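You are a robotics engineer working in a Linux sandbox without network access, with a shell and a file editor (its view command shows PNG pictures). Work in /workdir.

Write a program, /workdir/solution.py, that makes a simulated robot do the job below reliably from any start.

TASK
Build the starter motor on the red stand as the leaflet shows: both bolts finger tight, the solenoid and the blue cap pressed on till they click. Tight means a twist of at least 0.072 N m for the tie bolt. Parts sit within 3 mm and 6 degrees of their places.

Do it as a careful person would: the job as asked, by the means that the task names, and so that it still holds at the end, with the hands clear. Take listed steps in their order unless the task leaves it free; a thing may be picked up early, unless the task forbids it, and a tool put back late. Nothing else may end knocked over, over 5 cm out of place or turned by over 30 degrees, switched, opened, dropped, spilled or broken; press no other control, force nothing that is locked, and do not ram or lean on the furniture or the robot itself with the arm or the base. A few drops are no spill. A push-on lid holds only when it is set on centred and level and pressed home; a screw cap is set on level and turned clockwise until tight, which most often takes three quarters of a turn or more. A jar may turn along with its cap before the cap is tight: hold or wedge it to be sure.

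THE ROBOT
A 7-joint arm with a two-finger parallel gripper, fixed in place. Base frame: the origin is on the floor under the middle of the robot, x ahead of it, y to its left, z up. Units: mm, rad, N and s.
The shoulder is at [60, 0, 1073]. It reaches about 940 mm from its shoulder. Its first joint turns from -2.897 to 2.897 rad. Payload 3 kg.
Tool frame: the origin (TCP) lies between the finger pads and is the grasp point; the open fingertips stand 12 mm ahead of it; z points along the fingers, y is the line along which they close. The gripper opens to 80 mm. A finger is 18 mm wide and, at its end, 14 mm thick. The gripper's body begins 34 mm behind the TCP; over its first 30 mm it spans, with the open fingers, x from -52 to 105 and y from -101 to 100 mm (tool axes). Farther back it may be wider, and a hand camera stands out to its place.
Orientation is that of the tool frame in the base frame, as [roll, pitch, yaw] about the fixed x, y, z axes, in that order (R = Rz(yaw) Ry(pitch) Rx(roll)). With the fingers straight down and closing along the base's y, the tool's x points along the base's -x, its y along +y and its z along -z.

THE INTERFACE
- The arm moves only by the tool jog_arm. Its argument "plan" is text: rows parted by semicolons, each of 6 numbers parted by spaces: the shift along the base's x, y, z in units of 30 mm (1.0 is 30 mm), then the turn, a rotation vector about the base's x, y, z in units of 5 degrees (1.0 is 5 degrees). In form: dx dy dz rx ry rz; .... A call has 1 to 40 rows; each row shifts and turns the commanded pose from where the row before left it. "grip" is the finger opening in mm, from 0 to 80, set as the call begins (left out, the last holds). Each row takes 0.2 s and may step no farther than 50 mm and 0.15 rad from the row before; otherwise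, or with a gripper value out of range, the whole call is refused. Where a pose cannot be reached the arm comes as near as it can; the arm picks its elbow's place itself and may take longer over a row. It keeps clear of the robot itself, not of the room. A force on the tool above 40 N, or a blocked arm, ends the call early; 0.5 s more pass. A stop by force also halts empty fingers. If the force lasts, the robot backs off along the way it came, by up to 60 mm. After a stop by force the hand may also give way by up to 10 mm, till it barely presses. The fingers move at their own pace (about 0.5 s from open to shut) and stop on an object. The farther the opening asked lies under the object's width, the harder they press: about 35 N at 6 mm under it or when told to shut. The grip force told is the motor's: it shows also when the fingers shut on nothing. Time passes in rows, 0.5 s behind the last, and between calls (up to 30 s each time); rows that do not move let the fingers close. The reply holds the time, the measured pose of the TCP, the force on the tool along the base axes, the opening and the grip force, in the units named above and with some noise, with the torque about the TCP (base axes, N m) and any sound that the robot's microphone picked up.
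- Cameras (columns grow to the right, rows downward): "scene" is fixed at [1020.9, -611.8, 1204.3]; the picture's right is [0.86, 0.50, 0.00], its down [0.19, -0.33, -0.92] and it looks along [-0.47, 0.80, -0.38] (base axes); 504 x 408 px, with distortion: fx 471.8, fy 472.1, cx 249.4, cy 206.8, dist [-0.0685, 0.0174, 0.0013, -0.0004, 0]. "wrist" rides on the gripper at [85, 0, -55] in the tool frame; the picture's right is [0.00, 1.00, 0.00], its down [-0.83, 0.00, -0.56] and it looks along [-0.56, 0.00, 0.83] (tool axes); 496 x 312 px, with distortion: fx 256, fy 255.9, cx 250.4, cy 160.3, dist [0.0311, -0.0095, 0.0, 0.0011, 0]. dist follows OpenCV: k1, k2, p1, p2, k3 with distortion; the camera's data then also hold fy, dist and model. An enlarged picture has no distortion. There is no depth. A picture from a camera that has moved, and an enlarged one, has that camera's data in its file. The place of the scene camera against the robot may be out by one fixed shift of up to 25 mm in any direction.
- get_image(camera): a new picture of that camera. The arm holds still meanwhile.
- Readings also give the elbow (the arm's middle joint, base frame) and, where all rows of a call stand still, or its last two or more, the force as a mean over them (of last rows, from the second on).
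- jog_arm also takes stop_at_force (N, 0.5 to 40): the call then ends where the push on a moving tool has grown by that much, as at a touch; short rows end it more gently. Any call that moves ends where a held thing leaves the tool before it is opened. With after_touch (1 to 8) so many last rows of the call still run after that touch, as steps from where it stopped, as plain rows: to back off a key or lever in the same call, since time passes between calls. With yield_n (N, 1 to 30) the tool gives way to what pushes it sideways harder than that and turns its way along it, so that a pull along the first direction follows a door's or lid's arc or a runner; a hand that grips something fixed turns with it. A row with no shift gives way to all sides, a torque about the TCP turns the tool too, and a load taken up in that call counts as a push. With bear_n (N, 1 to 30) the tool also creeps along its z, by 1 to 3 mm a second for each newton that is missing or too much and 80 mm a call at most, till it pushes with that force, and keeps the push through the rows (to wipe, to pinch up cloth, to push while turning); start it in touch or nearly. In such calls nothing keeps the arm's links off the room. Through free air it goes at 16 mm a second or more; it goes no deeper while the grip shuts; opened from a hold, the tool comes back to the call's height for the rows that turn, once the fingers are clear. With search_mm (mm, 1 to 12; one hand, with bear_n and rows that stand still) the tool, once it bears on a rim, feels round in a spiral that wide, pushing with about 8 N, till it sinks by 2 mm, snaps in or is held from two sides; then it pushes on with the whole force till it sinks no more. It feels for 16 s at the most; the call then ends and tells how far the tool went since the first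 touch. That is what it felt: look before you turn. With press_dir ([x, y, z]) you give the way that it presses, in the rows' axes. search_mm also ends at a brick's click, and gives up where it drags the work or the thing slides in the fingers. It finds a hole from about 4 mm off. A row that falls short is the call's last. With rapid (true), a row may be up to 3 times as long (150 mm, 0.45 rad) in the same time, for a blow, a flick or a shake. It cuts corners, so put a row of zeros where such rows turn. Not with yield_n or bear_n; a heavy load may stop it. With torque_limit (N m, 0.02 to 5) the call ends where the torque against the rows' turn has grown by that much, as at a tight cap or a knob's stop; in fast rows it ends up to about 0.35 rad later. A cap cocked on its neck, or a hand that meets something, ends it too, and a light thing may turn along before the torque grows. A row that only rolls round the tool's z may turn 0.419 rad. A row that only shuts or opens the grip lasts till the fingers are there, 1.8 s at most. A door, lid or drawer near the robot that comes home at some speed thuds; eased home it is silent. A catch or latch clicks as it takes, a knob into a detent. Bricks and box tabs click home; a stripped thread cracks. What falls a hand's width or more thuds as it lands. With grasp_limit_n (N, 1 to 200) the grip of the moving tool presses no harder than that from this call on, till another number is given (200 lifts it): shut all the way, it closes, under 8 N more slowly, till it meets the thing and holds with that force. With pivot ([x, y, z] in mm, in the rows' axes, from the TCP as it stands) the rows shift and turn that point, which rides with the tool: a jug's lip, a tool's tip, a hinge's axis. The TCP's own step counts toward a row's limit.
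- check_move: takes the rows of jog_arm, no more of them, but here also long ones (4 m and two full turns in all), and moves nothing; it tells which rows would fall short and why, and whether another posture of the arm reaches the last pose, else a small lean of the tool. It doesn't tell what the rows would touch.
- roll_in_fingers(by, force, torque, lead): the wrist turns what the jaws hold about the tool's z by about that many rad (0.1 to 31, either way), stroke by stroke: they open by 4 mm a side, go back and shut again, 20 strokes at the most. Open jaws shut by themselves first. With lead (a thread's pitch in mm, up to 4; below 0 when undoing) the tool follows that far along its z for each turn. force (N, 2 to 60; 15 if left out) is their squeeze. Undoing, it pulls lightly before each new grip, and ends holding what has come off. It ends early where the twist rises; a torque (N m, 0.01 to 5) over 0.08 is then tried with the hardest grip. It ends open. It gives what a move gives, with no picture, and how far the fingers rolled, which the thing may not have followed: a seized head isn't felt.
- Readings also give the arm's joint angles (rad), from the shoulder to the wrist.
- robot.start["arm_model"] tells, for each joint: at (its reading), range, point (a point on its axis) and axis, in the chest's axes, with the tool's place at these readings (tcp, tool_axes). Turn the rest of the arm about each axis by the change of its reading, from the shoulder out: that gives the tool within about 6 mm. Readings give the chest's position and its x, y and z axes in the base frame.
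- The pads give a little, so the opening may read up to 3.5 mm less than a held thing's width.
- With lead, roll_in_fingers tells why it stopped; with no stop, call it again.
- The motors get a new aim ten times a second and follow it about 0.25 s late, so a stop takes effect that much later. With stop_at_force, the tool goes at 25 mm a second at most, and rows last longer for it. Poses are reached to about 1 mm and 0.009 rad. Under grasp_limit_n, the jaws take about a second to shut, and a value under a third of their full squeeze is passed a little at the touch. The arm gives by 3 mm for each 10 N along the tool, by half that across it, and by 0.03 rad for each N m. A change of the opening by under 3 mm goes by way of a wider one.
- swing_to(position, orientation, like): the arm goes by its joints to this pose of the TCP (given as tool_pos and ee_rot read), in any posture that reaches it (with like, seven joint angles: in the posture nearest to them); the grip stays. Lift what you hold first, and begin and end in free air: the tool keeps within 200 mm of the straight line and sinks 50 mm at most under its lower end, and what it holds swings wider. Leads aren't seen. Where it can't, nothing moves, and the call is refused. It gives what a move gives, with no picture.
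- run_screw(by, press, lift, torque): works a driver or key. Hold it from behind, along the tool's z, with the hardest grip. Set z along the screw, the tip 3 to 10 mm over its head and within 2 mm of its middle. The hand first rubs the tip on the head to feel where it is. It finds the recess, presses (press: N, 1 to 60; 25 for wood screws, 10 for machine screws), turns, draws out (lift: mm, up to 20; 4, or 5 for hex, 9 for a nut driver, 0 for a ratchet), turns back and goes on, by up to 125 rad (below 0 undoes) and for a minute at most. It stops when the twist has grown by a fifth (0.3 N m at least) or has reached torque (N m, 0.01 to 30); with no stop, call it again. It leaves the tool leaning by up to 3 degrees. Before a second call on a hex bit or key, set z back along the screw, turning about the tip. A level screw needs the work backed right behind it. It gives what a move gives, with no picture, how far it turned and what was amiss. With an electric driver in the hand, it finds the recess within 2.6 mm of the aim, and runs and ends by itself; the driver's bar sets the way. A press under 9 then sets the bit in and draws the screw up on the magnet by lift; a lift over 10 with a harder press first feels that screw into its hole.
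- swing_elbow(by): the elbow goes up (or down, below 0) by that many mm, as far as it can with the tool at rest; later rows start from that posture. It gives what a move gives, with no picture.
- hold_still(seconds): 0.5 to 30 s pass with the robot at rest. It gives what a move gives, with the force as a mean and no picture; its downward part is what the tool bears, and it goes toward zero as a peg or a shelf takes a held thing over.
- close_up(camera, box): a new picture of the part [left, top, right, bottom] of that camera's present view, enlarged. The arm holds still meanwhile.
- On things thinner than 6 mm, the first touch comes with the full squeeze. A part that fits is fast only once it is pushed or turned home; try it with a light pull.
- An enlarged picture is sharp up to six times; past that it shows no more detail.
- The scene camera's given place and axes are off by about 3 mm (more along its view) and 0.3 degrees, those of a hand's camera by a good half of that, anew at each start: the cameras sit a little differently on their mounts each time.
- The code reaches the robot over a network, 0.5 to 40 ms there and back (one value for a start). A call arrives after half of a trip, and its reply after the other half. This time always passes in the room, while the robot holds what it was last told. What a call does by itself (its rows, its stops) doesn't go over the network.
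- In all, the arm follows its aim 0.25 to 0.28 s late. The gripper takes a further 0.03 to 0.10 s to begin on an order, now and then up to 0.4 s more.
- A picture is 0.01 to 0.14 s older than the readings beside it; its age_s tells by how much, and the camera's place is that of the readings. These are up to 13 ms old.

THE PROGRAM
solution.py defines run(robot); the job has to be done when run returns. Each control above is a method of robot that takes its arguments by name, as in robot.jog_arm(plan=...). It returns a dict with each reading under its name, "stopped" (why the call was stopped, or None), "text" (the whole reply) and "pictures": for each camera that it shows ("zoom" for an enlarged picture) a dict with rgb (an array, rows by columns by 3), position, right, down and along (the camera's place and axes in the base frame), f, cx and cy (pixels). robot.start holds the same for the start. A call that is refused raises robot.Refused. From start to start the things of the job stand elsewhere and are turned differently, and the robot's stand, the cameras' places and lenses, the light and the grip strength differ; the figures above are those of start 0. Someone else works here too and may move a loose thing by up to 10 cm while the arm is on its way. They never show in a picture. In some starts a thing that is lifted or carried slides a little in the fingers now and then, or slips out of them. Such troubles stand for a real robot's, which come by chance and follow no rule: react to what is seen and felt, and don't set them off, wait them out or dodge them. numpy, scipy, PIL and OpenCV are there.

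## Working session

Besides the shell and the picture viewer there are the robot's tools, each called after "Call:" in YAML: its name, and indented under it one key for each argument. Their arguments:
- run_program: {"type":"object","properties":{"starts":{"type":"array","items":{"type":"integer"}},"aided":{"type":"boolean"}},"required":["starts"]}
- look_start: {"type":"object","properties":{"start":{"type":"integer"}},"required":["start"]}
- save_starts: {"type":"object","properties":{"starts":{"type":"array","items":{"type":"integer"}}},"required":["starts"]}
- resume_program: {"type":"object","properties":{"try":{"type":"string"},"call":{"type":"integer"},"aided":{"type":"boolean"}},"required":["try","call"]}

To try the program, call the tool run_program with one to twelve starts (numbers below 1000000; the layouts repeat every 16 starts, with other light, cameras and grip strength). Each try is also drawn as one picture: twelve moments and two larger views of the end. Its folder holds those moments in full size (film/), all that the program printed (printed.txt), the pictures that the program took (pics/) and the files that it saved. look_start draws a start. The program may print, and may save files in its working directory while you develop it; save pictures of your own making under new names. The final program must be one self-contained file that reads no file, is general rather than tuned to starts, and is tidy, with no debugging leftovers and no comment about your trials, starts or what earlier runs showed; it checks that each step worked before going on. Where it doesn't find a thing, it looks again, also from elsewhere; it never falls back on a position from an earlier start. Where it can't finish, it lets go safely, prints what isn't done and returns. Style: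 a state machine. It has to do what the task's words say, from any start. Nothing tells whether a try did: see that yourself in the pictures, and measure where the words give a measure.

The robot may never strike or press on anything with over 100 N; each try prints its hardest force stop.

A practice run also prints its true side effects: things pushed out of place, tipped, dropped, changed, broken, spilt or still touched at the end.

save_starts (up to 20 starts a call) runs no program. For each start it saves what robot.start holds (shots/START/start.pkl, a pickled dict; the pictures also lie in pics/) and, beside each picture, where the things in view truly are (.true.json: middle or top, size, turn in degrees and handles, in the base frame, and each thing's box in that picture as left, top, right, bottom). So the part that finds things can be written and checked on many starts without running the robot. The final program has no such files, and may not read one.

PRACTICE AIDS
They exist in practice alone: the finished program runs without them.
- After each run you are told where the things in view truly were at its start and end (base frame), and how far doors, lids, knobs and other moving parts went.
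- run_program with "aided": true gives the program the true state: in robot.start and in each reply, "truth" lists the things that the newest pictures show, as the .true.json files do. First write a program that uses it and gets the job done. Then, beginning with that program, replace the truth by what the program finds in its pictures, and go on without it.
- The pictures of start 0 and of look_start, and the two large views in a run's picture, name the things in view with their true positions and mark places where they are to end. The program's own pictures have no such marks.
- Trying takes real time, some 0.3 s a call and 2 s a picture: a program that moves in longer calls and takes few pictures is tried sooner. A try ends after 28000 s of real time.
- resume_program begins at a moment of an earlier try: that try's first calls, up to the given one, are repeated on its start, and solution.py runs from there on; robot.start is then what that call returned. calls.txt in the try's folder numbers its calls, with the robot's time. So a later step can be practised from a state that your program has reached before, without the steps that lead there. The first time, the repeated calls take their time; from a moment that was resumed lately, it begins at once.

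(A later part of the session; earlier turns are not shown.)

View /workdir/tmp/m.png

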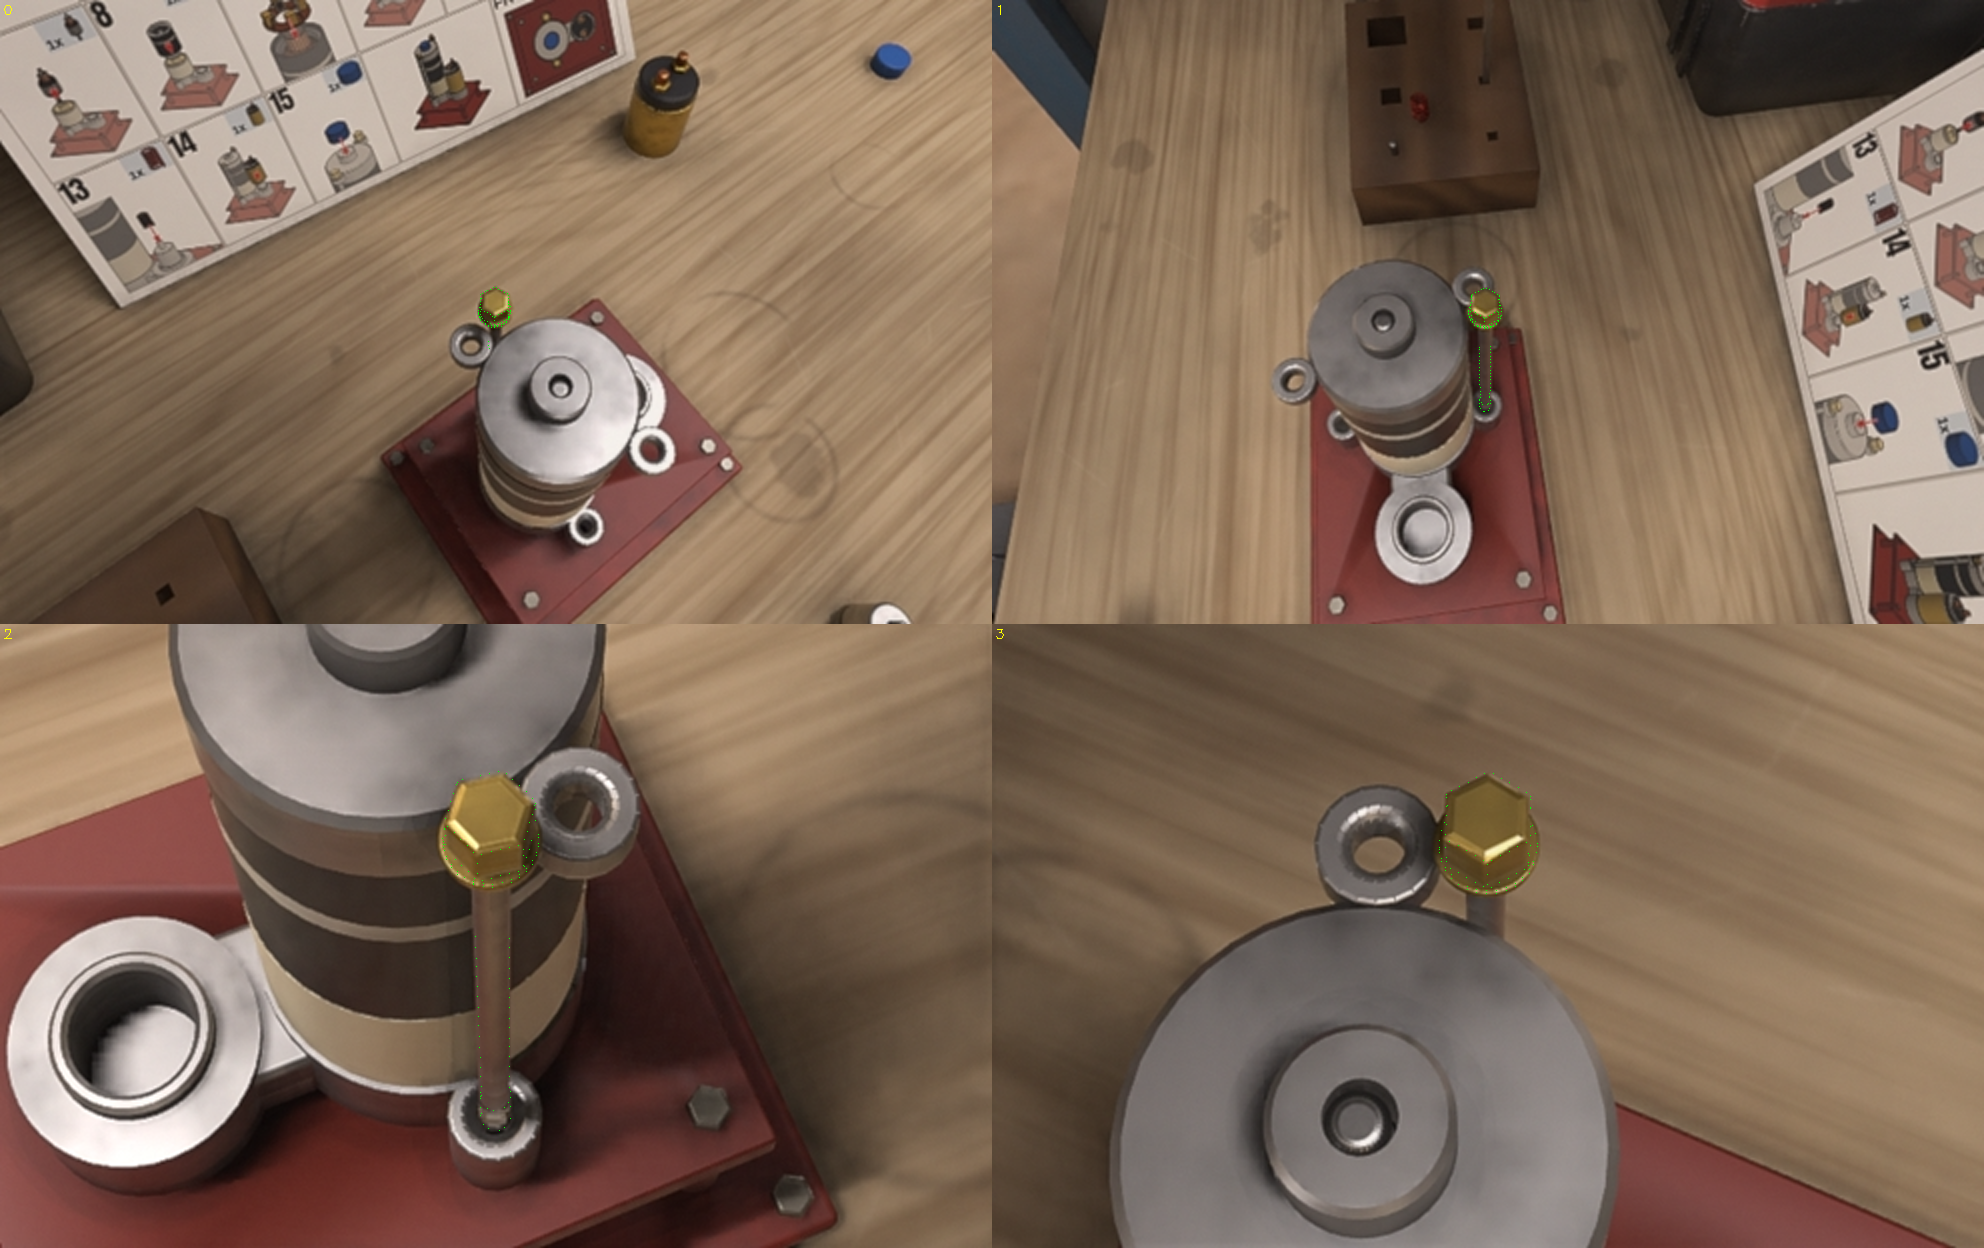

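```bash
cd /workdir; ls; wc -l src/*; cat src/g_job.py
```

```text
__pycache__
dev
pics
runs
shots
solution.py
src
start0
tmp
   266 src/a_geometry.py
   249 src/b_parts.py
   486 src/c_vision.py
   218 src/d_arm.py
   271 src/e_bench.py
   384 src/f_plan.py
   674 src/g_job.py
  2548 total
# ---------------------------------------------------------------------------- the job

SURE_LEAD, GOOD_LEAD, FAINT_LEAD = 99, 1.5, 0.6     # scores of the places at which a lost part may be
MOST_SAG = 40       # a part that has slipped, and was caught again, may hang this much lower
LOWEST_RIM = 4      # a part that catches on a rim stops at least this far above its place


def polar(bearing, radius, z):
    return apply(shift(*SHOULDER[:2]) @ turn('z', bearing), (radius, 0, z))


@dataclass(eq=False)
class Outlook:
    """A view of the bench from above."""
    hand: np.ndarray
    target: np.ndarray
    picture: Picture = None


def outlooks_over(bench, turned):
    """Views that cover the bench: a sweep from the robot's side, and one from over the far parts."""
    bearings = bearing_of(bench.stand[:3, 3]) + turned + np.arange(84, -85, -14)
    for sweep, aside, slant, middle, radii in ((bearings, 0, 14, 590, (410, 600, 820)),
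                                               (bearings[::-1] + 7, 180, 0, 760, (660, 860))):
        for bearing in sweep:
            hand = viewpoint(polar(bearing, middle, bench.height), bearing + aside, slant, 465, 0)
            for target in (polar(bearing, radius, bench.height) for radius in radii):
                (x, y, _), (hand_x, _, _) = apply(inv(bench.stand), [target, hand[:3, 3]])
                if abs(x - 60) < 640 and abs(y) < 350 and hand_x > -470:
                    yield Outlook(hand, target)


class Trouble(Exception):
    """The job cannot go on."""


class Bump(Exception):
    """The arm met something on its way."""


class Job:
    """The state machine. Each state is a method that returns the next state."""

    def __init__(self, robot):
        self.robot = robot
        self.arm = Arm(robot)
        self.camera = HandCamera(robot, self.arm)
        self.steps = list(LEAFLET)
        self.records = defaultdict(Counter)     # for each step: how often what has gone wrong
        self.bench = self.errand = None
        self.held = None        # the part's pose in the hand
        self.source = None      # and where it was taken from
        self.views = []         # pictures of the part that is about to be taken
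        self.outlooks = []      # the bench as it looked at first
        self.unsearched = []    # those outlooks from which a lost part has not been sought yet
        self.leads = []         # where it may be
        self.followed = []      # the leads that have been looked at
        self.finds = []         # and what looked like the part there
        self.upset = False      # whether the part that was fitted last may have been moved since
        self.doubts = []        # what is done but could not be confirmed
        self.trouble = None     # why the job was given up

    def run(self, state):
        while state:
            try:
                state = state()
            except Bump:
                state = self.draw_back
            except (Trouble, ValueError, self.robot.Refused) as trouble:
                state = None if state == self.let_go else self.let_go if self.trouble else self.put_back
                self.trouble = self.trouble or trouble
        self.report()

    def report(self):
        if self.steps:
            print(f'Stopped at the {self.step.kind.name}: {self.trouble}.')
            print('Not done:', ', '.join(step.kind.name for step in self.steps))
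        else:
            print('The starter motor is built.')
        for doubt in self.doubts:
            print('Not confirmed:', doubt)

    # ------------------------------------------------------------------------ helpers

    @property
    def step(self):
        return self.steps[0]

    @property
    def tries(self):
        return self.records[len(self.steps)]

    @property
    def part(self):
        return self.errand.part

    @property
    def seat(self):
        return self.bench.stand @ shift(*self.step.seat)

    @property
    def leeway(self):
        """How far a part may be turned from its place: little at first, but always less than the task allows."""
        return min(3.5 + self.tries['the part does not sit right'] / 2, 5.5)

    def pin_offset(self):
        """How far the pin for a planet gear stands from its proper place."""
        if not self.errand.final or self.step.kind is not PLANET:
            return np.zeros(3)
        pins = apply(self.bench.fitted[1].pose, [(*pin, 54) for pin in PINS])
        return min(pins - self.seat[:3, 3], key=norm)

    def way_to_seat(self, thing):
        return norm((thing.middle - self.seat[:3, 3])[:2])

    def sunk(self, pose):
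        """How far the part has to rise from this pose to come out of its hole."""
        return max(0, -self.bench.relief(self.part).gap(pose[:3, 3], 0)) * (lean_of(pose) < 20)

    def destination(self):
        """The hand's pose at which the part is let go, and how far above that it begins to engage."""
        errand = self.errand
        drop, entry = errand.band.drop, self.part.kind.entry - self.step.proud
        if not errand.final:
            drop, entry = 0, self.sunk(errand.place)
        return shift(*self.pin_offset() + (0, 0, drop)) @ errand.place @ inv(self.held), entry - drop

    def above_part(self, hand, gap):
        """This pose of the hand, raised till the fingers are that far above the part."""
        return shift(z=self.part.top + gap - apply(hand, finger_points(self.errand.opening))[:, 2].min()) @ hand

    def holds(self):
        return self.arm.opening > 1.5

    def clicked(self):
        heard = self.arm.sounds.split('pop')[-1]    # with a pop, a catch comes undone
        return 'snap' in heard or 'click' in heard

    def again(self, state, why, most):
        self.tries[why] += 1
        if self.tries[why] > most:
            raise Trouble(why)
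        return state

    def travel(self, goal, opening):
        """Takes the empty hand to the goal. The fingers move only once they are clear."""
        arm, route, gently = self.arm, high_route(self.bench, self.arm.aim, goal), {}
        if len(route) > 1 and route[0][2, 3] > arm.aim[2, 3] and abs(opening - arm.opening) > 1:
            arm.move(route.pop(0))
        if len(route) > 1 and norm((route[-2] - goal)[:2]) < 0.01 and self.bench.is_tight_for(goal):
            if arm.move(*route[:-1], grip=float(opening)):
                raise Bump
            arm.raise_elbow()
            route, gently = [goal], {'step': 5, 'stop_at_force': 8}
        if arm.move(*route, grip=float(opening), **gently):
            raise Bump

    def untwist(self):
        """Takes a twist out of the arm, high above the bench."""
        if self.arm.is_twisted():
            bearing = bearing_of(self.bench.stand[:3, 3])
            clear = shift(*polar(bearing, 480, self.bench.height + 340)) @ attitude(bearing)
            self.arm.move(*high_route(self.bench, self.arm.aim, clear))
            if self.arm.pose[2, 3] < clear[2, 3] - 40:
                raise Bump
            self.arm.straighten(clear)

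    def face(self, thing, heading, distance):
        """Takes the camera to see a thing from as near to this side and distance as the arm allows."""
        view = plan_view(self.bench, thing, heading, distance)
        if view is None:
            raise Trouble(f'there is no view of the {thing.kind.name}')
        self.untwist()
        self.travel(view, 80)

    def look_at(self, thing, heading, distance, margin=8):
        self.face(thing, heading, distance)
        return self.shoot(thing, margin)

    def shoot(self, thing, margin=8):
        """A picture of a thing that knows what else may hide it."""
        picture = self.camera.shoot(thing.bounds(margin))
        picture.screens += self.bench.solids_near(thing.middle, 130, thing.pose)
        return picture

    def look_out(self, outlook):
        if norm((outlook.hand - self.arm.aim)[:3, 3]) > 5:
            self.untwist()
            self.travel(outlook.hand, 80)
        return self.camera.shoot(outlook.target, 2.5)

    def two_views(self, thing, margin=8):
        """Pictures of a thing under the hand: one from here and one from farther round."""
        distance = 130 + thing.kind.height - thing.kind.bands[0].low
        return [self.shoot(thing, margin), self.look_at(thing, heading_of(self.arm.aim) + 50, distance, margin)]

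    def makes_out_grip(self):
        """Sees how the part lies in the fingers now, as it may have turned or slid. Returns whether it could."""
        part, hand = self.part, self.arm.pose
        part.pose = hand @ self.held
        pictures = [self.shoot(part, 12)]
        pose = find_in_hand(pictures, part, hand)
        least = 0.2 if abs(self.arm.opening - self.errand.band.width) < 5 else 0.35
        if seen := likeness(pictures, part.kind.solids, pose) > least:
            part.pose, self.held = pose, inv(hand) @ pose
        return seen

    def sits_right(self):
        kind, off = self.part.kind, inv(self.seat) @ self.part.pose
        turned = abs(wrap(yaw_of(off), kind.period)) if kind.keyed else 0
        return norm(off[:2, 3]) < 2.5 and off[2, 3] < self.step.proud + 1.6 and max(turned, lean_of(off)) < self.leeway

    def carrier_swing(self, pictures):
        """Sees where the planet gears have pushed their carrier. Returns how far they have turned it."""
        bench, (carrier, *gears) = self.bench, self.bench.fitted[1:]
        for thing in (carrier, *gears):
            for picture in pictures:
                picture.screens[1:] = bench.solids_near(thing.middle, 130, thing.pose)
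            thing.pose = refit(pictures, thing.kind, thing.pose, yaws=range(-12, 13, 2)).pose
        x, y, _ = bench.stand[:3, :3].T @ np.transpose([gear.middle - carrier.middle for gear in (*gears, self.part)])
        swing = wrap(np.degrees(np.arctan2(-x, y)), 120).mean()
        if len(gears) == 2:
            carrier.pose[:3, :3] = (bench.stand @ turn('z', swing))[:3, :3]
        return swing

    def turn_carrier_back(self):
        """Draws the carrier round by the gear in the hand. For the play between them, the gear goes past its place."""
        stand = self.bench.stand
        swing = wrap(yaw_of(inv(stand) @ self.bench.fitted[1].pose), 120)
        past = stand @ turn('z', -np.clip(swing, -3.5, 3.5)) @ inv(stand) @ self.errand.place
        self.arm.align(at_height(past @ inv(self.held), self.arm.pose[2, 3] + 1.5), within=0.35)

    def bracket_swing(self, pictures):
        """How far a bolt has pushed the bracket's lug aside, instead of going through it."""
        pose = next(thing.pose for thing in self.bench.fitted if thing.kind is BRACKET)
        for picture in pictures:
            picture.screens[1:] = (BOLT.solids, self.part.pose), (BRACKET.solids[:1], pose)
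        return yaw_of(inv(pose) @ search(pictures, BRACKET.solids[1:], pose, 1, range(-40, 41, 2)))

    def bolt_gap(self):
        return (inv(self.seat) @ self.part.pose)[2, 3]

    def straddle(self, bolt):
        """Sets the open fingers plumb around a bolt's head."""
        head, relief = apply(bolt.pose, (0, 0, BOLT.bands[0].low + 12.5)), self.bench.relief(bolt)
        hands = sorted((shift(*head) @ attitude(yaw_of(bolt.pose) + 30 + 60 * k) for k in range(6)),
                       key=lambda hand: arm_cost(relief, hand) + min(finger_cost(relief, shift(z=4) @ hand, 18), 30))
        for higher, hand in enumerate(hands[:3]):
            self.travel(shift(z=15) @ hand, 18)
            self.arm.move(shift(z=higher) @ hand, step=3, stop_at_force=5)
            short = self.arm.aim[2, 3] - hand[2, 3]
            if short < 2.5 and not self.arm.align(shift(z=short + bool(self.arm.stopped)) @ hand):
                return
            self.arm.rise(15, step=6)
        raise Trouble("the fingers did not get around a bolt's head")

    def roll(self, bolt, turns, torque):
        """Turns a bolt in. Returns whether the twist rose to the torque, and how far the fingers rolled."""
        self.straddle(bolt)
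        angle = self.arm.joints[6]
        reply = self.robot.roll_in_fingers(by=float(2 * np.pi * turns), force=20, torque=torque, lead=BOLT_PITCH)
        self.arm.note(reply, disturbed=True)
        self.arm.rise(18, step=6)
        self.arm.roll_to(angle)
        return 'torque asked' in (reply['stopped'] or ''), reply['fingers rolled'] / (2 * np.pi)

    # ------------------------------------------------------------------------ states: looking around

    def find_stand(self):
        if tries := self.tries['the red stand was not found']:
            bearing = (45, 0, -45)[tries - 1]
            self.arm.move(viewpoint(polar(bearing, 600, BENCH_HEIGHT), bearing, 25, 450), grip=80)
        overviews = [Picture(self.robot.get_image(camera=name)['pictures'][name]) for name in ('scene', 'wrist')]
        for place in itertools.chain(*map(red_patches, overviews)):
            self.arm.move(viewpoint(place, bearing_of(place), 18, 380), grip=80)
            picture = self.camera.shoot(place, 1.7)
            chart = Chart(shift(*place[:2], BENCH_HEIGHT), (-160, 160), (-160, 160))
            scores = chart.circle_scores([picture], STAND_MARKS)
            (_, motor), (_, solenoid) = (chart.peaks(score, 1)[0] for score in scores)
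            apart = (solenoid - motor)[:2, 3]
            if abs(norm(apart) - SOLENOID_X) < 5:
                self.bench = Bench(motor @ turn('z', np.degrees(np.arctan2(apart[1], apart[0]))))
                return self.calibrate
        return self.again(self.find_stand, 'the red stand was not found', 3)

    def calibrate(self):
        stand = self.bench.stand
        middle = apply(stand, (20, 0, 65))
        corners = apply(stand, list(itertools.product((-36, 84), (-50, 50), (60, 77))))
        pictures = []
        for aside, slant, distance in ((0, 15, 300), (-80, 25, 200), (0, 50, 280), (0, 60, 170),
                                       (0, 10, 150), (80, 25, 200), (165, 15, 200)):
            self.arm.move(viewpoint(middle, bearing_of(middle) + aside, slant, distance))
            pictures.append(self.camera.shoot(corners, 6 if pictures else 1.7))
        stand, self.camera.mount = fit_mount(pictures, STAND, stand)
        self.arm.rise(self.bench.height + 330 - self.arm.aim[2, 3])
        if likeness(pictures, STAND, stand) < 0.58:
            self.camera.mount = np.eye(4)
            return self.again(self.find_stand, 'the housing on the stand was not recognised', 2)
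        self.bench = Bench(stand)
        self.bench.wood = np.median(pictures[0].tones.reshape(-1, 3), 0)
        return self.survey

    def survey(self):
        bench = self.bench
        outlooks = list(outlooks_over(bench, 5 * self.tries['parts are missing']))
        for outlook in outlooks:
            outlook.picture = self.look_out(outlook)
< truncated lines 327-395 >
...l and self.sits_right():
            return self.inspect
        self.upset = self.upset or fell_on_motor
        return self.choose

    def recheck(self):
        """Takes the last step back, to see whether a mishap with the next part has undone it."""
        bench, self.upset = self.bench, False
        if not bench.fitted or LEAFLET[len(bench.fitted) - 1].fastening:
            return self.choose
        part = bench.fitted.pop()
        bench.loose.append(part)
        self.steps.insert(0, LEAFLET[len(bench.fitted)])
        self.errand = replace(self.errand, part=part, place=part.pose, final=True, anyhow=False)
        self.face(part, bearing_of(part.middle), 130 + part.kind.height - part.kind.bands[0].low)
        return self.inspect

    # ------------------------------------------------------------------------ states: taking a part

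    def choose(self):
        """Decides which part to move next, how to hold it and where to take it."""
        bench, kind = self.bench, self.step.kind
        if self.trouble:
            return self.let_go
        parts = [thing for thing in bench.loose if thing.kind is kind]
        if not parts:
            return self.again(self.survey, 'parts are missing', 3)
        if self.upset and min(map(self.way_to_seat, parts)) > 45:
            return self.recheck
        to_park = walled_in(bench) if kind is RING else parts if kind is BRACKET and self.upset else []
        errands = [plan_parking(bench, part) for part in to_park]
        self.errand = next((errand for errand in errands if errand.part), None) or plan_step(bench, self.step)
        if not self.errand.part:
            raise Trouble('the hand cannot get at the part')
        return self.again(self.locate if self.errand.band else self.rake, 'the part was tried too often', 16)

    def rake(self):
        """Strokes a part out of a place in which the fingers cannot get around it."""
        arm, part, errand = self.arm, self.part, self.errand
        hand = part.pose @ errand.grip
        self.travel(self.above_part(hand, 12), 0)
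        touched = arm.move(shift(z=-7 * errand.drags) @ hand, step=2, stop_at_force=4)
        if touched and not errand.drags:
            arm.rise(1)
        feel = {'bear_n': 5, 'press_dir': [0, 0, -1]} if touched and errand.drags else {'stop_at_force': 10}
        arm.follow(rows_along((arm.aim, errand.place @ inv(part.pose) @ arm.aim), 4.5), **feel)
        arm.move(self.above_part(arm.aim, 15), step=4)
        part.pose = errand.place
        return self.lose

    def locate(self):
        part, kind, errand = self.part, self.part.kind, self.errand
        distance = 160 + kind.height - kind.bands[0].low * part.stands
        self.views = [self.look_at(part, heading_of(part.pose @ errand.grip), min(distance, 230))]
        self.arm.raise_elbow()
        seen = find_near(self.views, kind, part.pose, 6) if part.stands else part
        if kind in (ARMATURE, BOLT) or lean_of(seen.pose) > 0.01:
            pose = fit(self.views, kind.solids, seen.pose, (2, 2, 0, 0.03, 0.03, 0.05),
                       reaches=(1.5, 1, 0.6, 0.3), about=shift(*seen.neck[:3, 3]))
            seen = Thing(kind, pose, likeness(self.views, kind.solids, pose))
        if seen.score < 0.27:
            return self.lose
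        part.pose = seen.pose
        plan = partial(plan_fitting, step=self.step) if errand.final else plan_grab if errand.anyhow else plan_parking
        self.errand = plan(self.bench, part)
        return self.approach if self.errand.part else self.choose

    def approach(self):
        part, kind, errand = self.part, self.part.kind, self.errand
        self.travel(self.above_part(part.pose @ errand.grip @ errand.skew, 15), errand.opening)
        picture = self.shoot(part, 5)
        lean = 0.03 * (lean_of(part.pose) > 0.01)
        pose = fit([*self.views, picture], kind.solids, part.pose, (2, 2, 0.2, lean, lean, 0.05),
                   about=shift(*part.neck[:3, 3]))
        in_sight = len(picture.outline(kind.solids, pose, 1)[0]) > 3 * kind.radius
        if in_sight and likeness([picture], kind.solids, pose) < 0.12:
            why = 'the part was not where it had been seen'
            return self.again(self.lose if self.tries[why] == 2 else self.locate, why, 6)
        part.pose = pose
        return self.take

    def take(self):
        arm, part, errand = self.arm, self.part, self.errand
        hand = part.pose @ errand.grip @ errand.skew
        arm.align(self.above_part(hand, 5))
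        if arm.move(hand, step=3, stop_at_force=5):
            if arm.pose[2, 3] > hand[2, 3] + 2:
                part.balked.append(hand)
                return self.back_off
            arm.rise(0.5)
        arm.grip(0)
        if not (self.holds() and (errand.anyhow or -5 < arm.opening - errand.band.width < 3)):
            return self.back_off
        x, _, z, _, tilt, _ = row_between(np.eye(4), inv(arm.pose) @ hand)
        self.held = twist((x, 0, z, 0, tilt, 0)) @ inv(errand.grip)
        self.source = part.pose
        if part.kind is BOLT and part.stands and self.way_to_seat(part) < 10:     # its thread may have caught
            arm.rise(4, step=2)
            arm.move(part.pose @ turn('z', 80) @ inv(part.pose) @ arm.aim)
        if (sunk := self.sunk(part.pose)) > 3:
            arm.move(shift(*part.pose[:3, 2] * (sunk + 3)) @ arm.aim, step=6)
        return self.carry

    def back_off(self):
        self.arm.grip(self.errand.opening)
        self.arm.move(self.above_part(self.arm.aim, 15), step=6)
        return self.again(self.locate, 'the part could not be gripped', 5)

    def carry(self):
        arm = self.arm
        home, entry = self.destination()
        goal = shift(z=entry + 8) @ home
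        if self.holds():
            rows = low_route(self.bench, arm.aim, goal, self.part, self.held)
            if not arm.follow(rows):
                arm.raise_elbow()
                arm.move(goal, step=10)
            if arm.stopped and self.holds():
                raise Bump
        if not self.holds():
            return self.lose
        return self.insert if self.errand.anyhow else self.check_grip

    def check_grip(self):
        part, errand = self.part, self.errand
        if not self.holds():
            return self.lose
        if not self.makes_out_grip():
            return self.set_aside if errand.final else self.insert
        if not part.kind.keyed:
            errand.place = errand.place @ turn('z', yaw_of(inv(errand.place) @ part.pose))
        return self.check_tip if part.kind is BOLT and lean_of(errand.place) < 8 else self.insert

    def check_tip(self):
        """Sees where a bolt's tip is. It hardly stands out, so it is looked at against two backgrounds."""
        arm, pictures = self.arm, []
        for _ in range(2):
            arm.rise(20)
            pictures.append(self.camera.shoot(apply(arm.pose @ self.held, circle(20, 0))))
            pictures[-1].pose, pictures[-1].screens = inv(arm.pose) @ pictures[-1].pose, []
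        if not self.holds():
            return self.lose
        self.held = find_tip(pictures, self.held)
        return self.insert

    def set_aside(self):
        """Sets out to put down a part that may hang lower in the fingers than is known, to take it afresh."""
        place, relief = self.errand.place, self.bench.relief(self.part)
        if self.errand.final:
            place = min((shift(*spot) @ turn('z', yaw) for spot in self.bench.free_spots(self.part, 3)
                         for yaw in range(0, 360, 30)), key=lambda pose: arm_cost(relief, pose @ inv(self.held)))
        self.held = self.held @ inv(place) @ shift(z=-MOST_SAG) @ place
        self.errand, self.upset = replace(self.errand, place=place, final=False, anyhow=True), True
        return self.carry

    # ------------------------------------------------------------------------ states: fitting a part

    def insert(self):
        arm, final = self.arm, self.errand.final
        home, entry = self.destination()
        left, touched, engages = entry + 4, False, entry > 3 and not self.errand.anyhow
        short = final and (self.part.kind is CAN or self.errand.band.drop)
        lowest = 1.5 if short else -5 - MOST_SAG * self.errand.anyhow
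        arm.align(shift(z=left) @ home)
        for _ in range(6 * self.holds()):
            heights = [left]
            while heights[-1] > lowest:
                heights.append(heights[-1] - (3 if 6 < heights[-1] < left - 8 else 1))
            touched = arm.follow([shift(z=height - left) @ arm.aim for height in heights[1:]], stop_at_force=8)
            before = left = arm.pose[2, 3] - home[2, 3]
            if left < (3 if entry > 20 else 2) or not (touched and engages and self.holds()):
                break
            arm.rise(-3.5, step=1.2)    # the chamfers may guide it in
            if arm.pose[2, 3] - home[2, 3] > max(before - 1, LOWEST_RIM):
                arm.rise(3, step=3)
                arm.follow([arm.aim] * 4, bear_n=10, search_mm=3, press_dir=[0, 0, -1])
            left = arm.pose[2, 3] - home[2, 3]
            if left < LOWEST_RIM or before - left < 0.7 or norm((arm.pose - home)[:2, 3]) > 3:
                break
        if not self.holds():
            return self.release if left < entry + 4 else self.lose
        if touched and engages and left > LOWEST_RIM:
            arm.rise(entry + 8 - left, step=5)
            why = 'the part would not go in'
            return self.again(self.set_aside if self.tries[why] == 3 else self.check_grip, why, 6)
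        return self.release

    def release(self):
        arm, part, errand = self.arm, self.part, self.errand
        if self.pin_offset().any() and self.holds():
            self.turn_carrier_back()
        part.pose, part.balked, self.held = errand.place, [], None
        arm.grip(errand.band.width + (6 if errand.final and not errand.band.drop else 16))
        arm.move(self.above_part(arm.aim, 15 + errand.band.drop), step=5)
        if errand.final:
            return self.inspect
        part.parked += 1
        if self.trouble:
            return self.let_go
        if part.stands:
            return self.choose
        part.pose = errand.place = shift(z=-self.bench.hovering(part)) @ part.pose
        return self.lose

    def inspect(self):
        part, kind = self.part, BOLT_HEAD if self.part.kind is BOLT else self.part.kind
        pictures = self.two_views(Thing(kind, part.pose), {PLANET: 30, BOLT_HEAD: 16}.get(kind, 8))
        seen = refit(pictures, kind, part.pose)
        if seen.score < 0.3:
            return self.lose
        part.pose = seen.pose
        swung = kind is PLANET and abs(self.carrier_swing(pictures)) > self.leeway and self.steps[1].kind is not PLANET
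        missed_lug = kind is BOLT_HEAD and abs(self.bracket_swing(pictures)) > 7
        if swung or missed_lug or not self.sits_right():
            if missed_lug or kind is BRACKET:   # it is parked, since the part under it may have turned
                self.errand.final, self.upset = False, True
            return self.again(self.locate, 'the part does not sit right', 4)
        return {'screw': self.run_down, 'press': self.press}.get(self.step.fastening, self.tick_off)

    def run_down(self):
        """Screws a bolt in till just short of the bracket, which one tight bolt alone would tip."""
        bolt = self.part
        reached, turns = self.roll(bolt, np.clip((self.bolt_gap() - 0.25) / BOLT_PITCH, 0.1, 4), 0.08)
        pictures = self.two_views(Thing(BOLT_HEAD, bolt.pose), 16)
        bolt.pose = likeliest(refit(pictures, BOLT_HEAD, shift(z=-sunk) @ bolt.pose, 1)
                              for sunk in np.arange(turns * BOLT_PITCH, -0.5, -1)).pose
        if self.bolt_gap() > (1.2 if reached else 0.6):
            return self.again(self.run_down, 'the bolt does not go in', 7)
        return self.tighten if self.bench.fitted[-1].kind is BOLT else self.tick_off

    def tighten(self):
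        """Tightens the two bolts in turn, till neither gives any more."""
        done = self.tries['tighten']
        self.tries['tighten'] += 1
        torque = (0.06, 0.14)[done] if done < 2 else 0.1
        firm = done >= 2
        for bolt in (self.bench.fitted[-1], self.part):
            reached, turns = self.roll(bolt, 0.3 if done == 1 else 0.6, torque)
            firm = firm and reached and turns < 0.05
            picture = self.shoot(Thing(BOLT_HEAD, bolt.pose), 16)
            bolt.pose[:3, :3] = refit([picture], BOLT_HEAD, bolt.pose, 1).pose[:3, :3]
        if not firm and done < 6:
            return self.tighten
        if not firm:
            self.doubts.append('that the tie bolts are tight')
        return self.tick_off

    def press(self):
        """Presses on the part with the shut fingertips till it clicks."""
        arm, part = self.arm, self.part
        if not self.clicked():
            top, relief = shift(*part.middle[:2], part.top), self.bench.relief(part)
            hand = min((top @ attitude(yaw_of(self.seat) + side, tilt) @ shift(-6 * np.sign(tilt), 0, -12)
                        for side in (0, 180) for tilt in range(-30, 31, 10)), key=lambda hand: arm_cost(relief, hand))
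            self.travel(shift(z=8) @ hand, 0)
            if arm.rise(-20, step=1.2, stop_at_force=4) and not self.clicked():
                arm.rise(-7, step=1.5)
            arm.rise(25, step=5)
        return self.tick_off if self.clicked() else self.again(self.locate, 'the part does not click', 3)

    def tick_off(self):
        self.bench.loose.remove(self.part)
        self.bench.fitted.append(self.part)
        self.steps.pop(0)
        self.arm.sounds, self.upset = '', False
        return self.choose if self.steps else self.finish

    def finish(self):
        self.arm.rise(80)

    # ------------------------------------------------------------------------ states: giving way

    def draw_back(self):
        """Takes the hand up from whatever it has met, and tries another way."""
        self.again(None, 'the arm met something on its way', 3)
        self.arm.rise(40, step=8)
        if self.held is not None:
            return self.carry if self.errand.anyhow or not self.holds() or self.makes_out_grip() else self.set_aside
        if not self.errand:
            return self.survey
        self.part.balked.append(self.part.pose @ self.errand.grip @ self.errand.skew)
        return self.inspect if self.errand.final and self.sits_right() else self.choose

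    def put_back(self):
        """Sets out to leave what the hand holds where it was taken from."""
        if self.held is None:
            return self.let_go
        self.errand = replace(self.errand, place=self.source, final=False)
        return self.carry

    def let_go(self):
        self.arm.grip(self.arm.opening + 10)
        self.arm.rise(max(BENCH_HEIGHT + 330 - self.arm.aim[2, 3], 10), step=10)


def run(robot):
    job = Job(robot)
    job.run(job.find_stand)
```

```bash
cd /workdir; sed -n 322,400p src/g_job.py
```

```text
    def lose(self):
        """The part may not be where it was thought to be: it fell or rolled, or someone moved it."""
        part, errand = self.part, self.errand
        poses = (shift(z=part.kind.entry / 2 * errand.final) @ errand.place,
                 part.pose if self.held is None else self.source)
        if self.held is not None:
            part.pose, self.held = self.arm.pose @ self.held, None
            self.arm.grip(self.arm.opening + 10)
            self.arm.rise(40, step=8)
        self.leads = [Thing(part.kind, pose, SURE_LEAD if norm((pose - part.pose)[:2, 3]) < 30 else GOOD_LEAD)
                      for pose in poses]
        self.followed, self.finds = [], []
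        self.bench.loose.remove(part)
        self.unsearched = sorted(self.outlooks, key=lambda outlook: norm(outlook.target - part.middle))
        sure = likeliest(self.leads).score == SURE_LEAD
        return self.again(self.examine if sure else self.scan, 'the part was lost', 12)

    def scan(self):
        """Looks over one more stretch of the bench for something that was not there at first."""
        if not self.unsearched:
            return self.regain if self.finds else self.choose
        stretch = sorted(self.unsearched[:5], key=self.outlooks.index)
        pictures = [self.look_out(outlook) for outlook in stretch]
        self.leads += self.bench.find_changes(pictures, [outlook.picture for outlook in stretch], self.part.kind)
        self.unsearched = self.unsearched[5:]
        return self.examine

    def examine(self):
        """Looks closely at what is most likely to be the lost part, and then again from other sides."""
        bench, kind = self.bench, self.part.kind
        leads = [lead for lead in self.leads if lead.score >= (GOOD_LEAD if self.unsearched else FAINT_LEAD)
                 and all(norm(lead.middle - other.middle) > 20 for other in self.followed)]
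        if not leads:
            return self.scan
        found, pictures = likeliest(leads), []
        self.followed.append(found)
        for sides, margin, span, least in (((-45, 75), 25 + kind.size / 2 - kind.radius, 25 + kind.size / 4, 0.17),
                                           ((150, 15), 15, 5 + kind.size / 4, 0.27)):
            pictures = pictures[:1] + [
                self.look_at(found, bearing_of(found.middle) + side, 200 + kind.height / 2, margin) for side in sides]
            for picture in pictures:
                picture.wipe_known_edges()
            found = bench.find_stray(pictures, kind, found.middle, span)
            if found.score < least:
                return self.examine
        self.finds.append(replace(found, pose=bench.set_down(pictures, found)))
        misled = self.tries['the part was not where it had been seen'] > 2
        return self.regain if found.score > (0.6 if misled else 0.4) else self.examine

    def regain(self):
        """Takes the best of the finds for the lost part."""
        fell_on_motor = self.errand.final and self.way_to_seat(self.part) < 70
        self.part.pose, self.part.balked = likeliest(self.finds).pose, []
        self.bench.loose.append(self.part)
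        if self.errand.final and self.sits_right():
            return self.inspect
        self.upset = self.upset or fell_on_motor
        return self.choose

    def recheck(self):
        """Takes the last step back, to see whether a mishap with the next part has undone it."""
        bench, self.upset = self.bench, False
        if not bench.fitted or LEAFLET[len(bench.fitted) - 1].fastening:
            return self.choose
        part = bench.fitted.pop()
        bench.loose.append(part)
        self.steps.insert(0, LEAFLET[len(bench.fitted)])
        self.errand = replace(self.errand, part=part, place=part.pose, final=True, anyhow=False)
        self.face(part, bearing_of(part.middle), 130 + part.kind.height - part.kind.bands[0].low)
        return self.inspect

    # ------------------------------------------------------------------------ states: taking a part

    def choose(self):
        """Decides which part to move next, how to hold it and where to take it."""
        bench, kind = self.bench, self.step.kind
        if self.trouble:
            return self.let_go
```

```bash
cd /workdir; grep -n "def " src/c_vision.py src/e_bench.py; grep -n -A22 "def wipe_known_edges" src/*.py; cat dev/r5.py
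```

```text
src/c_vision.py:3:def sample(image, pixels):
src/c_vision.py:11:def peaks(image, count, apart):
src/c_vision.py:21:def edge_field(tones):
src/c_vision.py:30:def doubled(directions):
src/c_vision.py:42:    def __init__(self, data, mount=np.eye(4), screens=()):
src/c_vision.py:52:    def eye(self):
src/c_vision.py:55:    def pixels(self, in_camera):
src/c_vision.py:58:    def project(self, points):
src/c_vision.py:61:    def on_level(self, pixels, z):
src/c_vision.py:67:    def holds(self, pixels, margin=3):
src/c_vision.py:72:    def scale(self):
src/c_vision.py:76:    def scale_at(self, points):
src/c_vision.py:80:    def tones(self):
src/c_vision.py:85:    def edges(self):
src/c_vision.py:89:    def hues(self):
src/c_vision.py:93:    def mask(self, shapes):
src/c_vision.py:101:    def keep_new_edges(self, earlier, level, known):
src/c_vision.py:111:    def wipe_known_edges(self):
src/c_vision.py:121:    def outline(self, solids, pose, gap, whole=False):
src/c_vision.py:134:    def agreement(self, pixels, normals, blur=0):
src/c_vision.py:139:    def nearest_edges(self, pixels, normals, reach):
src/c_vision.py:154:def edge_equations(picture, solids, pose, reach, gap):
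src/c_vision.py:170:def fit(pictures, solids, pose, freedom, gap=0.8, reaches=(1.2, 0.8, 0.5, 0.35, 0.25), about=None):
src/c_vision.py:183:def likeness(pictures, solids, pose, gap=0.8):
src/c_vision.py:189:def least_likeness(pictures, solids, pose):
src/c_vision.py:204:def best_shift(pictures, solids, pose, span, axes=LEVEL, gap=1.5):
src/c_vision.py:217:def best_of(scored):
src/c_vision.py:221:def search(pictures, solids, pose, span, yaws=(0,), axes=LEVEL, gap=1.5):
src/c_vision.py:226:def find_near(pictures, kind, pose, span, gap=0.8):
src/c_vision.py:240:def refit(pictures, kind, pose, span=1.6, yaws=()):
src/c_vision.py:249:def likeliest(things):
src/c_vision.py:257:    def __init__(self, picture, slack):
src/c_vision.py:265:    def scores(self, solids, attitudes, places):
src/c_vision.py:279:def leanings(most, step):
src/c_vision.py:286:def cube(centre, span, gap):
src/c_vision.py:290:def best_matches(matchers, kind, turns, places):
src/c_vision.py:299:def find_fallen(pictures, kind, places, possible):
src/c_vision.py:321:def brass_spots(pictures, bench_hue):
src/c_vision.py:338:def bolt_at(pictures, head, relief):
src/c_vision.py:359:def find_in_hand(pictures, part, hand):
src/c_vision.py:384:def find_tip(pictures, held):
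src/c_vision.py:388:    def shown(pose):
src/c_vision.py:396:def twist_map(pose):
src/c_vision.py:402:def fit_mount(pictures, solids, pose):
src/c_vision.py:429:    def __init__(self, frame, x_range, y_range):
src/c_vision.py:433:    def lay(self, picture, image):
src/c_vision.py:447:    def paste(self, patch, first, scale=1.0):
src/c_vision.py:450:    def circle_scores(self, pictures, circle_sets):
src/c_vision.py:471:    def peaks(self, score, count, apart=14):
src/c_vision.py:476:def red_patches(picture):
src/e_bench.py:3:def box_points(solids, gap):
src/e_bench.py:18:    def __init__(self, chart, clutter, hulls):
src/e_bench.py:28:    def gaps(self, points):
src/e_bench.py:34:    def gap(self, points, margin):
src/e_bench.py:37:    def height_at(self, points, margin=0):
src/e_bench.py:41:    def nearness(self, points, least, wanted):
src/e_bench.py:52:    def __init__(self, stand):
src/e_bench.py:59:    def height(self):
src/e_bench.py:63:    def things(self):
src/e_bench.py:67:    def hue(self):
src/e_bench.py:70:    def fixtures(self):
src/e_bench.py:74:    def solids_near(self, point, distance, but=None):
src/e_bench.py:81:    def floors_at(self, point):
src/e_bench.py:89:    def relief(self, *without):
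src/e_bench.py:94:    def is_tight_for(self, hand):
src/e_bench.py:99:    def hovering(self, thing):
src/e_bench.py:104:    def bears(self, relief, thing):
src/e_bench.py:112:    def set_down(self, pictures, thing):
src/e_bench.py:121:    def inside(self, points):
src/e_bench.py:125:    def crowding(self, relief, point):
src/e_bench.py:133:    def free_spots(self, thing, count):
src/e_bench.py:144:    def hue_fits(self, pictures, thing):
src/e_bench.py:151:    def views_of(self, pictures, thing):
src/e_bench.py:156:    def has_room_for(self, thing):
src/e_bench.py:162:    def find_block(self, pictures):
src/e_bench.py:177:    def find_things(self, pictures, wanted):
src/e_bench.py:185:        def admit(thing, least):
src/e_bench.py:201:    def find_changes(self, pictures, earlier_pictures, kind):
src/e_bench.py:223:    def find_stray(self, pictures, kind, centre, span):
src/e_bench.py:239:    def find_clutter(self, pictures):
src/c_vision.py:111:    def wipe_known_edges(self):
src/c_vision.py-112-        """Wipes out the edges of the things that are known to be in view."""
src/c_vision.py-113-        known = np.zeros((*self.rgb.shape[:2], 8), np.uint8)
src/c_vision.py-114-        for solids, pose in self.screens:
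src/c_vision.py-115-            _, pixels, normals = self.outline(solids, pose, 1)
src/c_vision.py-116-            columns, rows = pixels.round().astype(int).T
src/c_vision.py-117-            known[rows, columns] |= doubled(normals) @ COMPASS > 0.6
src/c_vision.py-118-        known = cv2.dilate(known, np.ones((3 + 2 * int(self.scale),) * 2))
src/c_vision.py-119-        self.edges = self.edges * (1 - np.take_along_axis(known, (self.edges @ COMPASS).argmax(2)[..., None], 2))
src/c_vision.py-120-
src/c_vision.py-121-    def outline(self, solids, pose, gap, whole=False):
src/c_vision.py-122-        """The points of a thing's edges, their pixels and normals; if whole, also those out of sight."""
src/c_vision.py-123-        back = inv(pose)
src/c_vision.py-124-        screens = [(others, back @ where) for others, where in self.screens if not whole]
src/c_vision.py-125-        points, directions = outline(solids, apply(back, self.eye), gap, screens)
src/c_vision.py-126-        pixels = self.project(apply(pose, points))
src/c_vision.py-127-        along = self.project(apply(pose, points + 0.1 * directions)) - pixels
src/c_vision.py-128-        lengths = norm(along, axis=1) + 1e-9
src/c_vision.py-129-        normals = along[:, ::-1] * (1, -1) / lengths[:, None]
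src/c_vision.py-130-        shares = lengths / (0.1 * self.scale_at(apply(pose, points)).max(initial=0.1))
src/c_vision.py-131-        keep = (np.diff(np.floor(np.cumsum(shares)), prepend=0) > 0) & (self.holds(pixels) | whole)
src/c_vision.py-132-        return points[keep], pixels[keep], normals[keep]
src/c_vision.py-133-
from v import *
from snap import bench_at
for run,sets in ((45,([4,5],[4,6,7],[8,9])),(43,([83,84],[83,85,86],[94,95],[94,96,97]))):
  D,P=pics(run,174)
  for S in sets:
    b,e,_=bench_at(D,P[S[0]].d['n']-1); ps=[P[i] for i in S]
    for p in ps:
        if len(p.screens)==1: p.screens+=b.solids_near(apply(b.stand,(0,37,140)),130); p.wipe_known_edges()
    t=b.find_stray(ps,BOLT,apply(b.stand,(0,37,140)),40)
    print(S,round(t.score,2),apply(inv(b.stand),t.pose[:3,3]).round(1),round(lean_of(t.pose),1), 'hue',b.hue_fits(ps,t))
D,P=pics(45,174); ims=[]
b,e,_=bench_at(D,P[4].d['n']-1)
T=b.stand@shift(0,37,67.4)@turn('z',82.5)
for i in (4,5,6,7):
    p=P[i]; raw=likeness([p],BOLT.solids,T); p.screens+=b.solids_near(apply(b.stand,(0,37,140)),130); l0=likeness([p],BOLT.solids,T); p.wipe_known_edges()
    print(i,round(raw,2),round(l0,2),round(likeness([p],BOLT.solids,T),2),round(likeness([p],BOLT_HEAD.solids,T),2),len(p.outline(BOLT.solids,T,0.8)[0]))
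    ims.append(overlay(p,[(BOLT.solids,T)],2,gap=1.2))
mont(ims,2)
```

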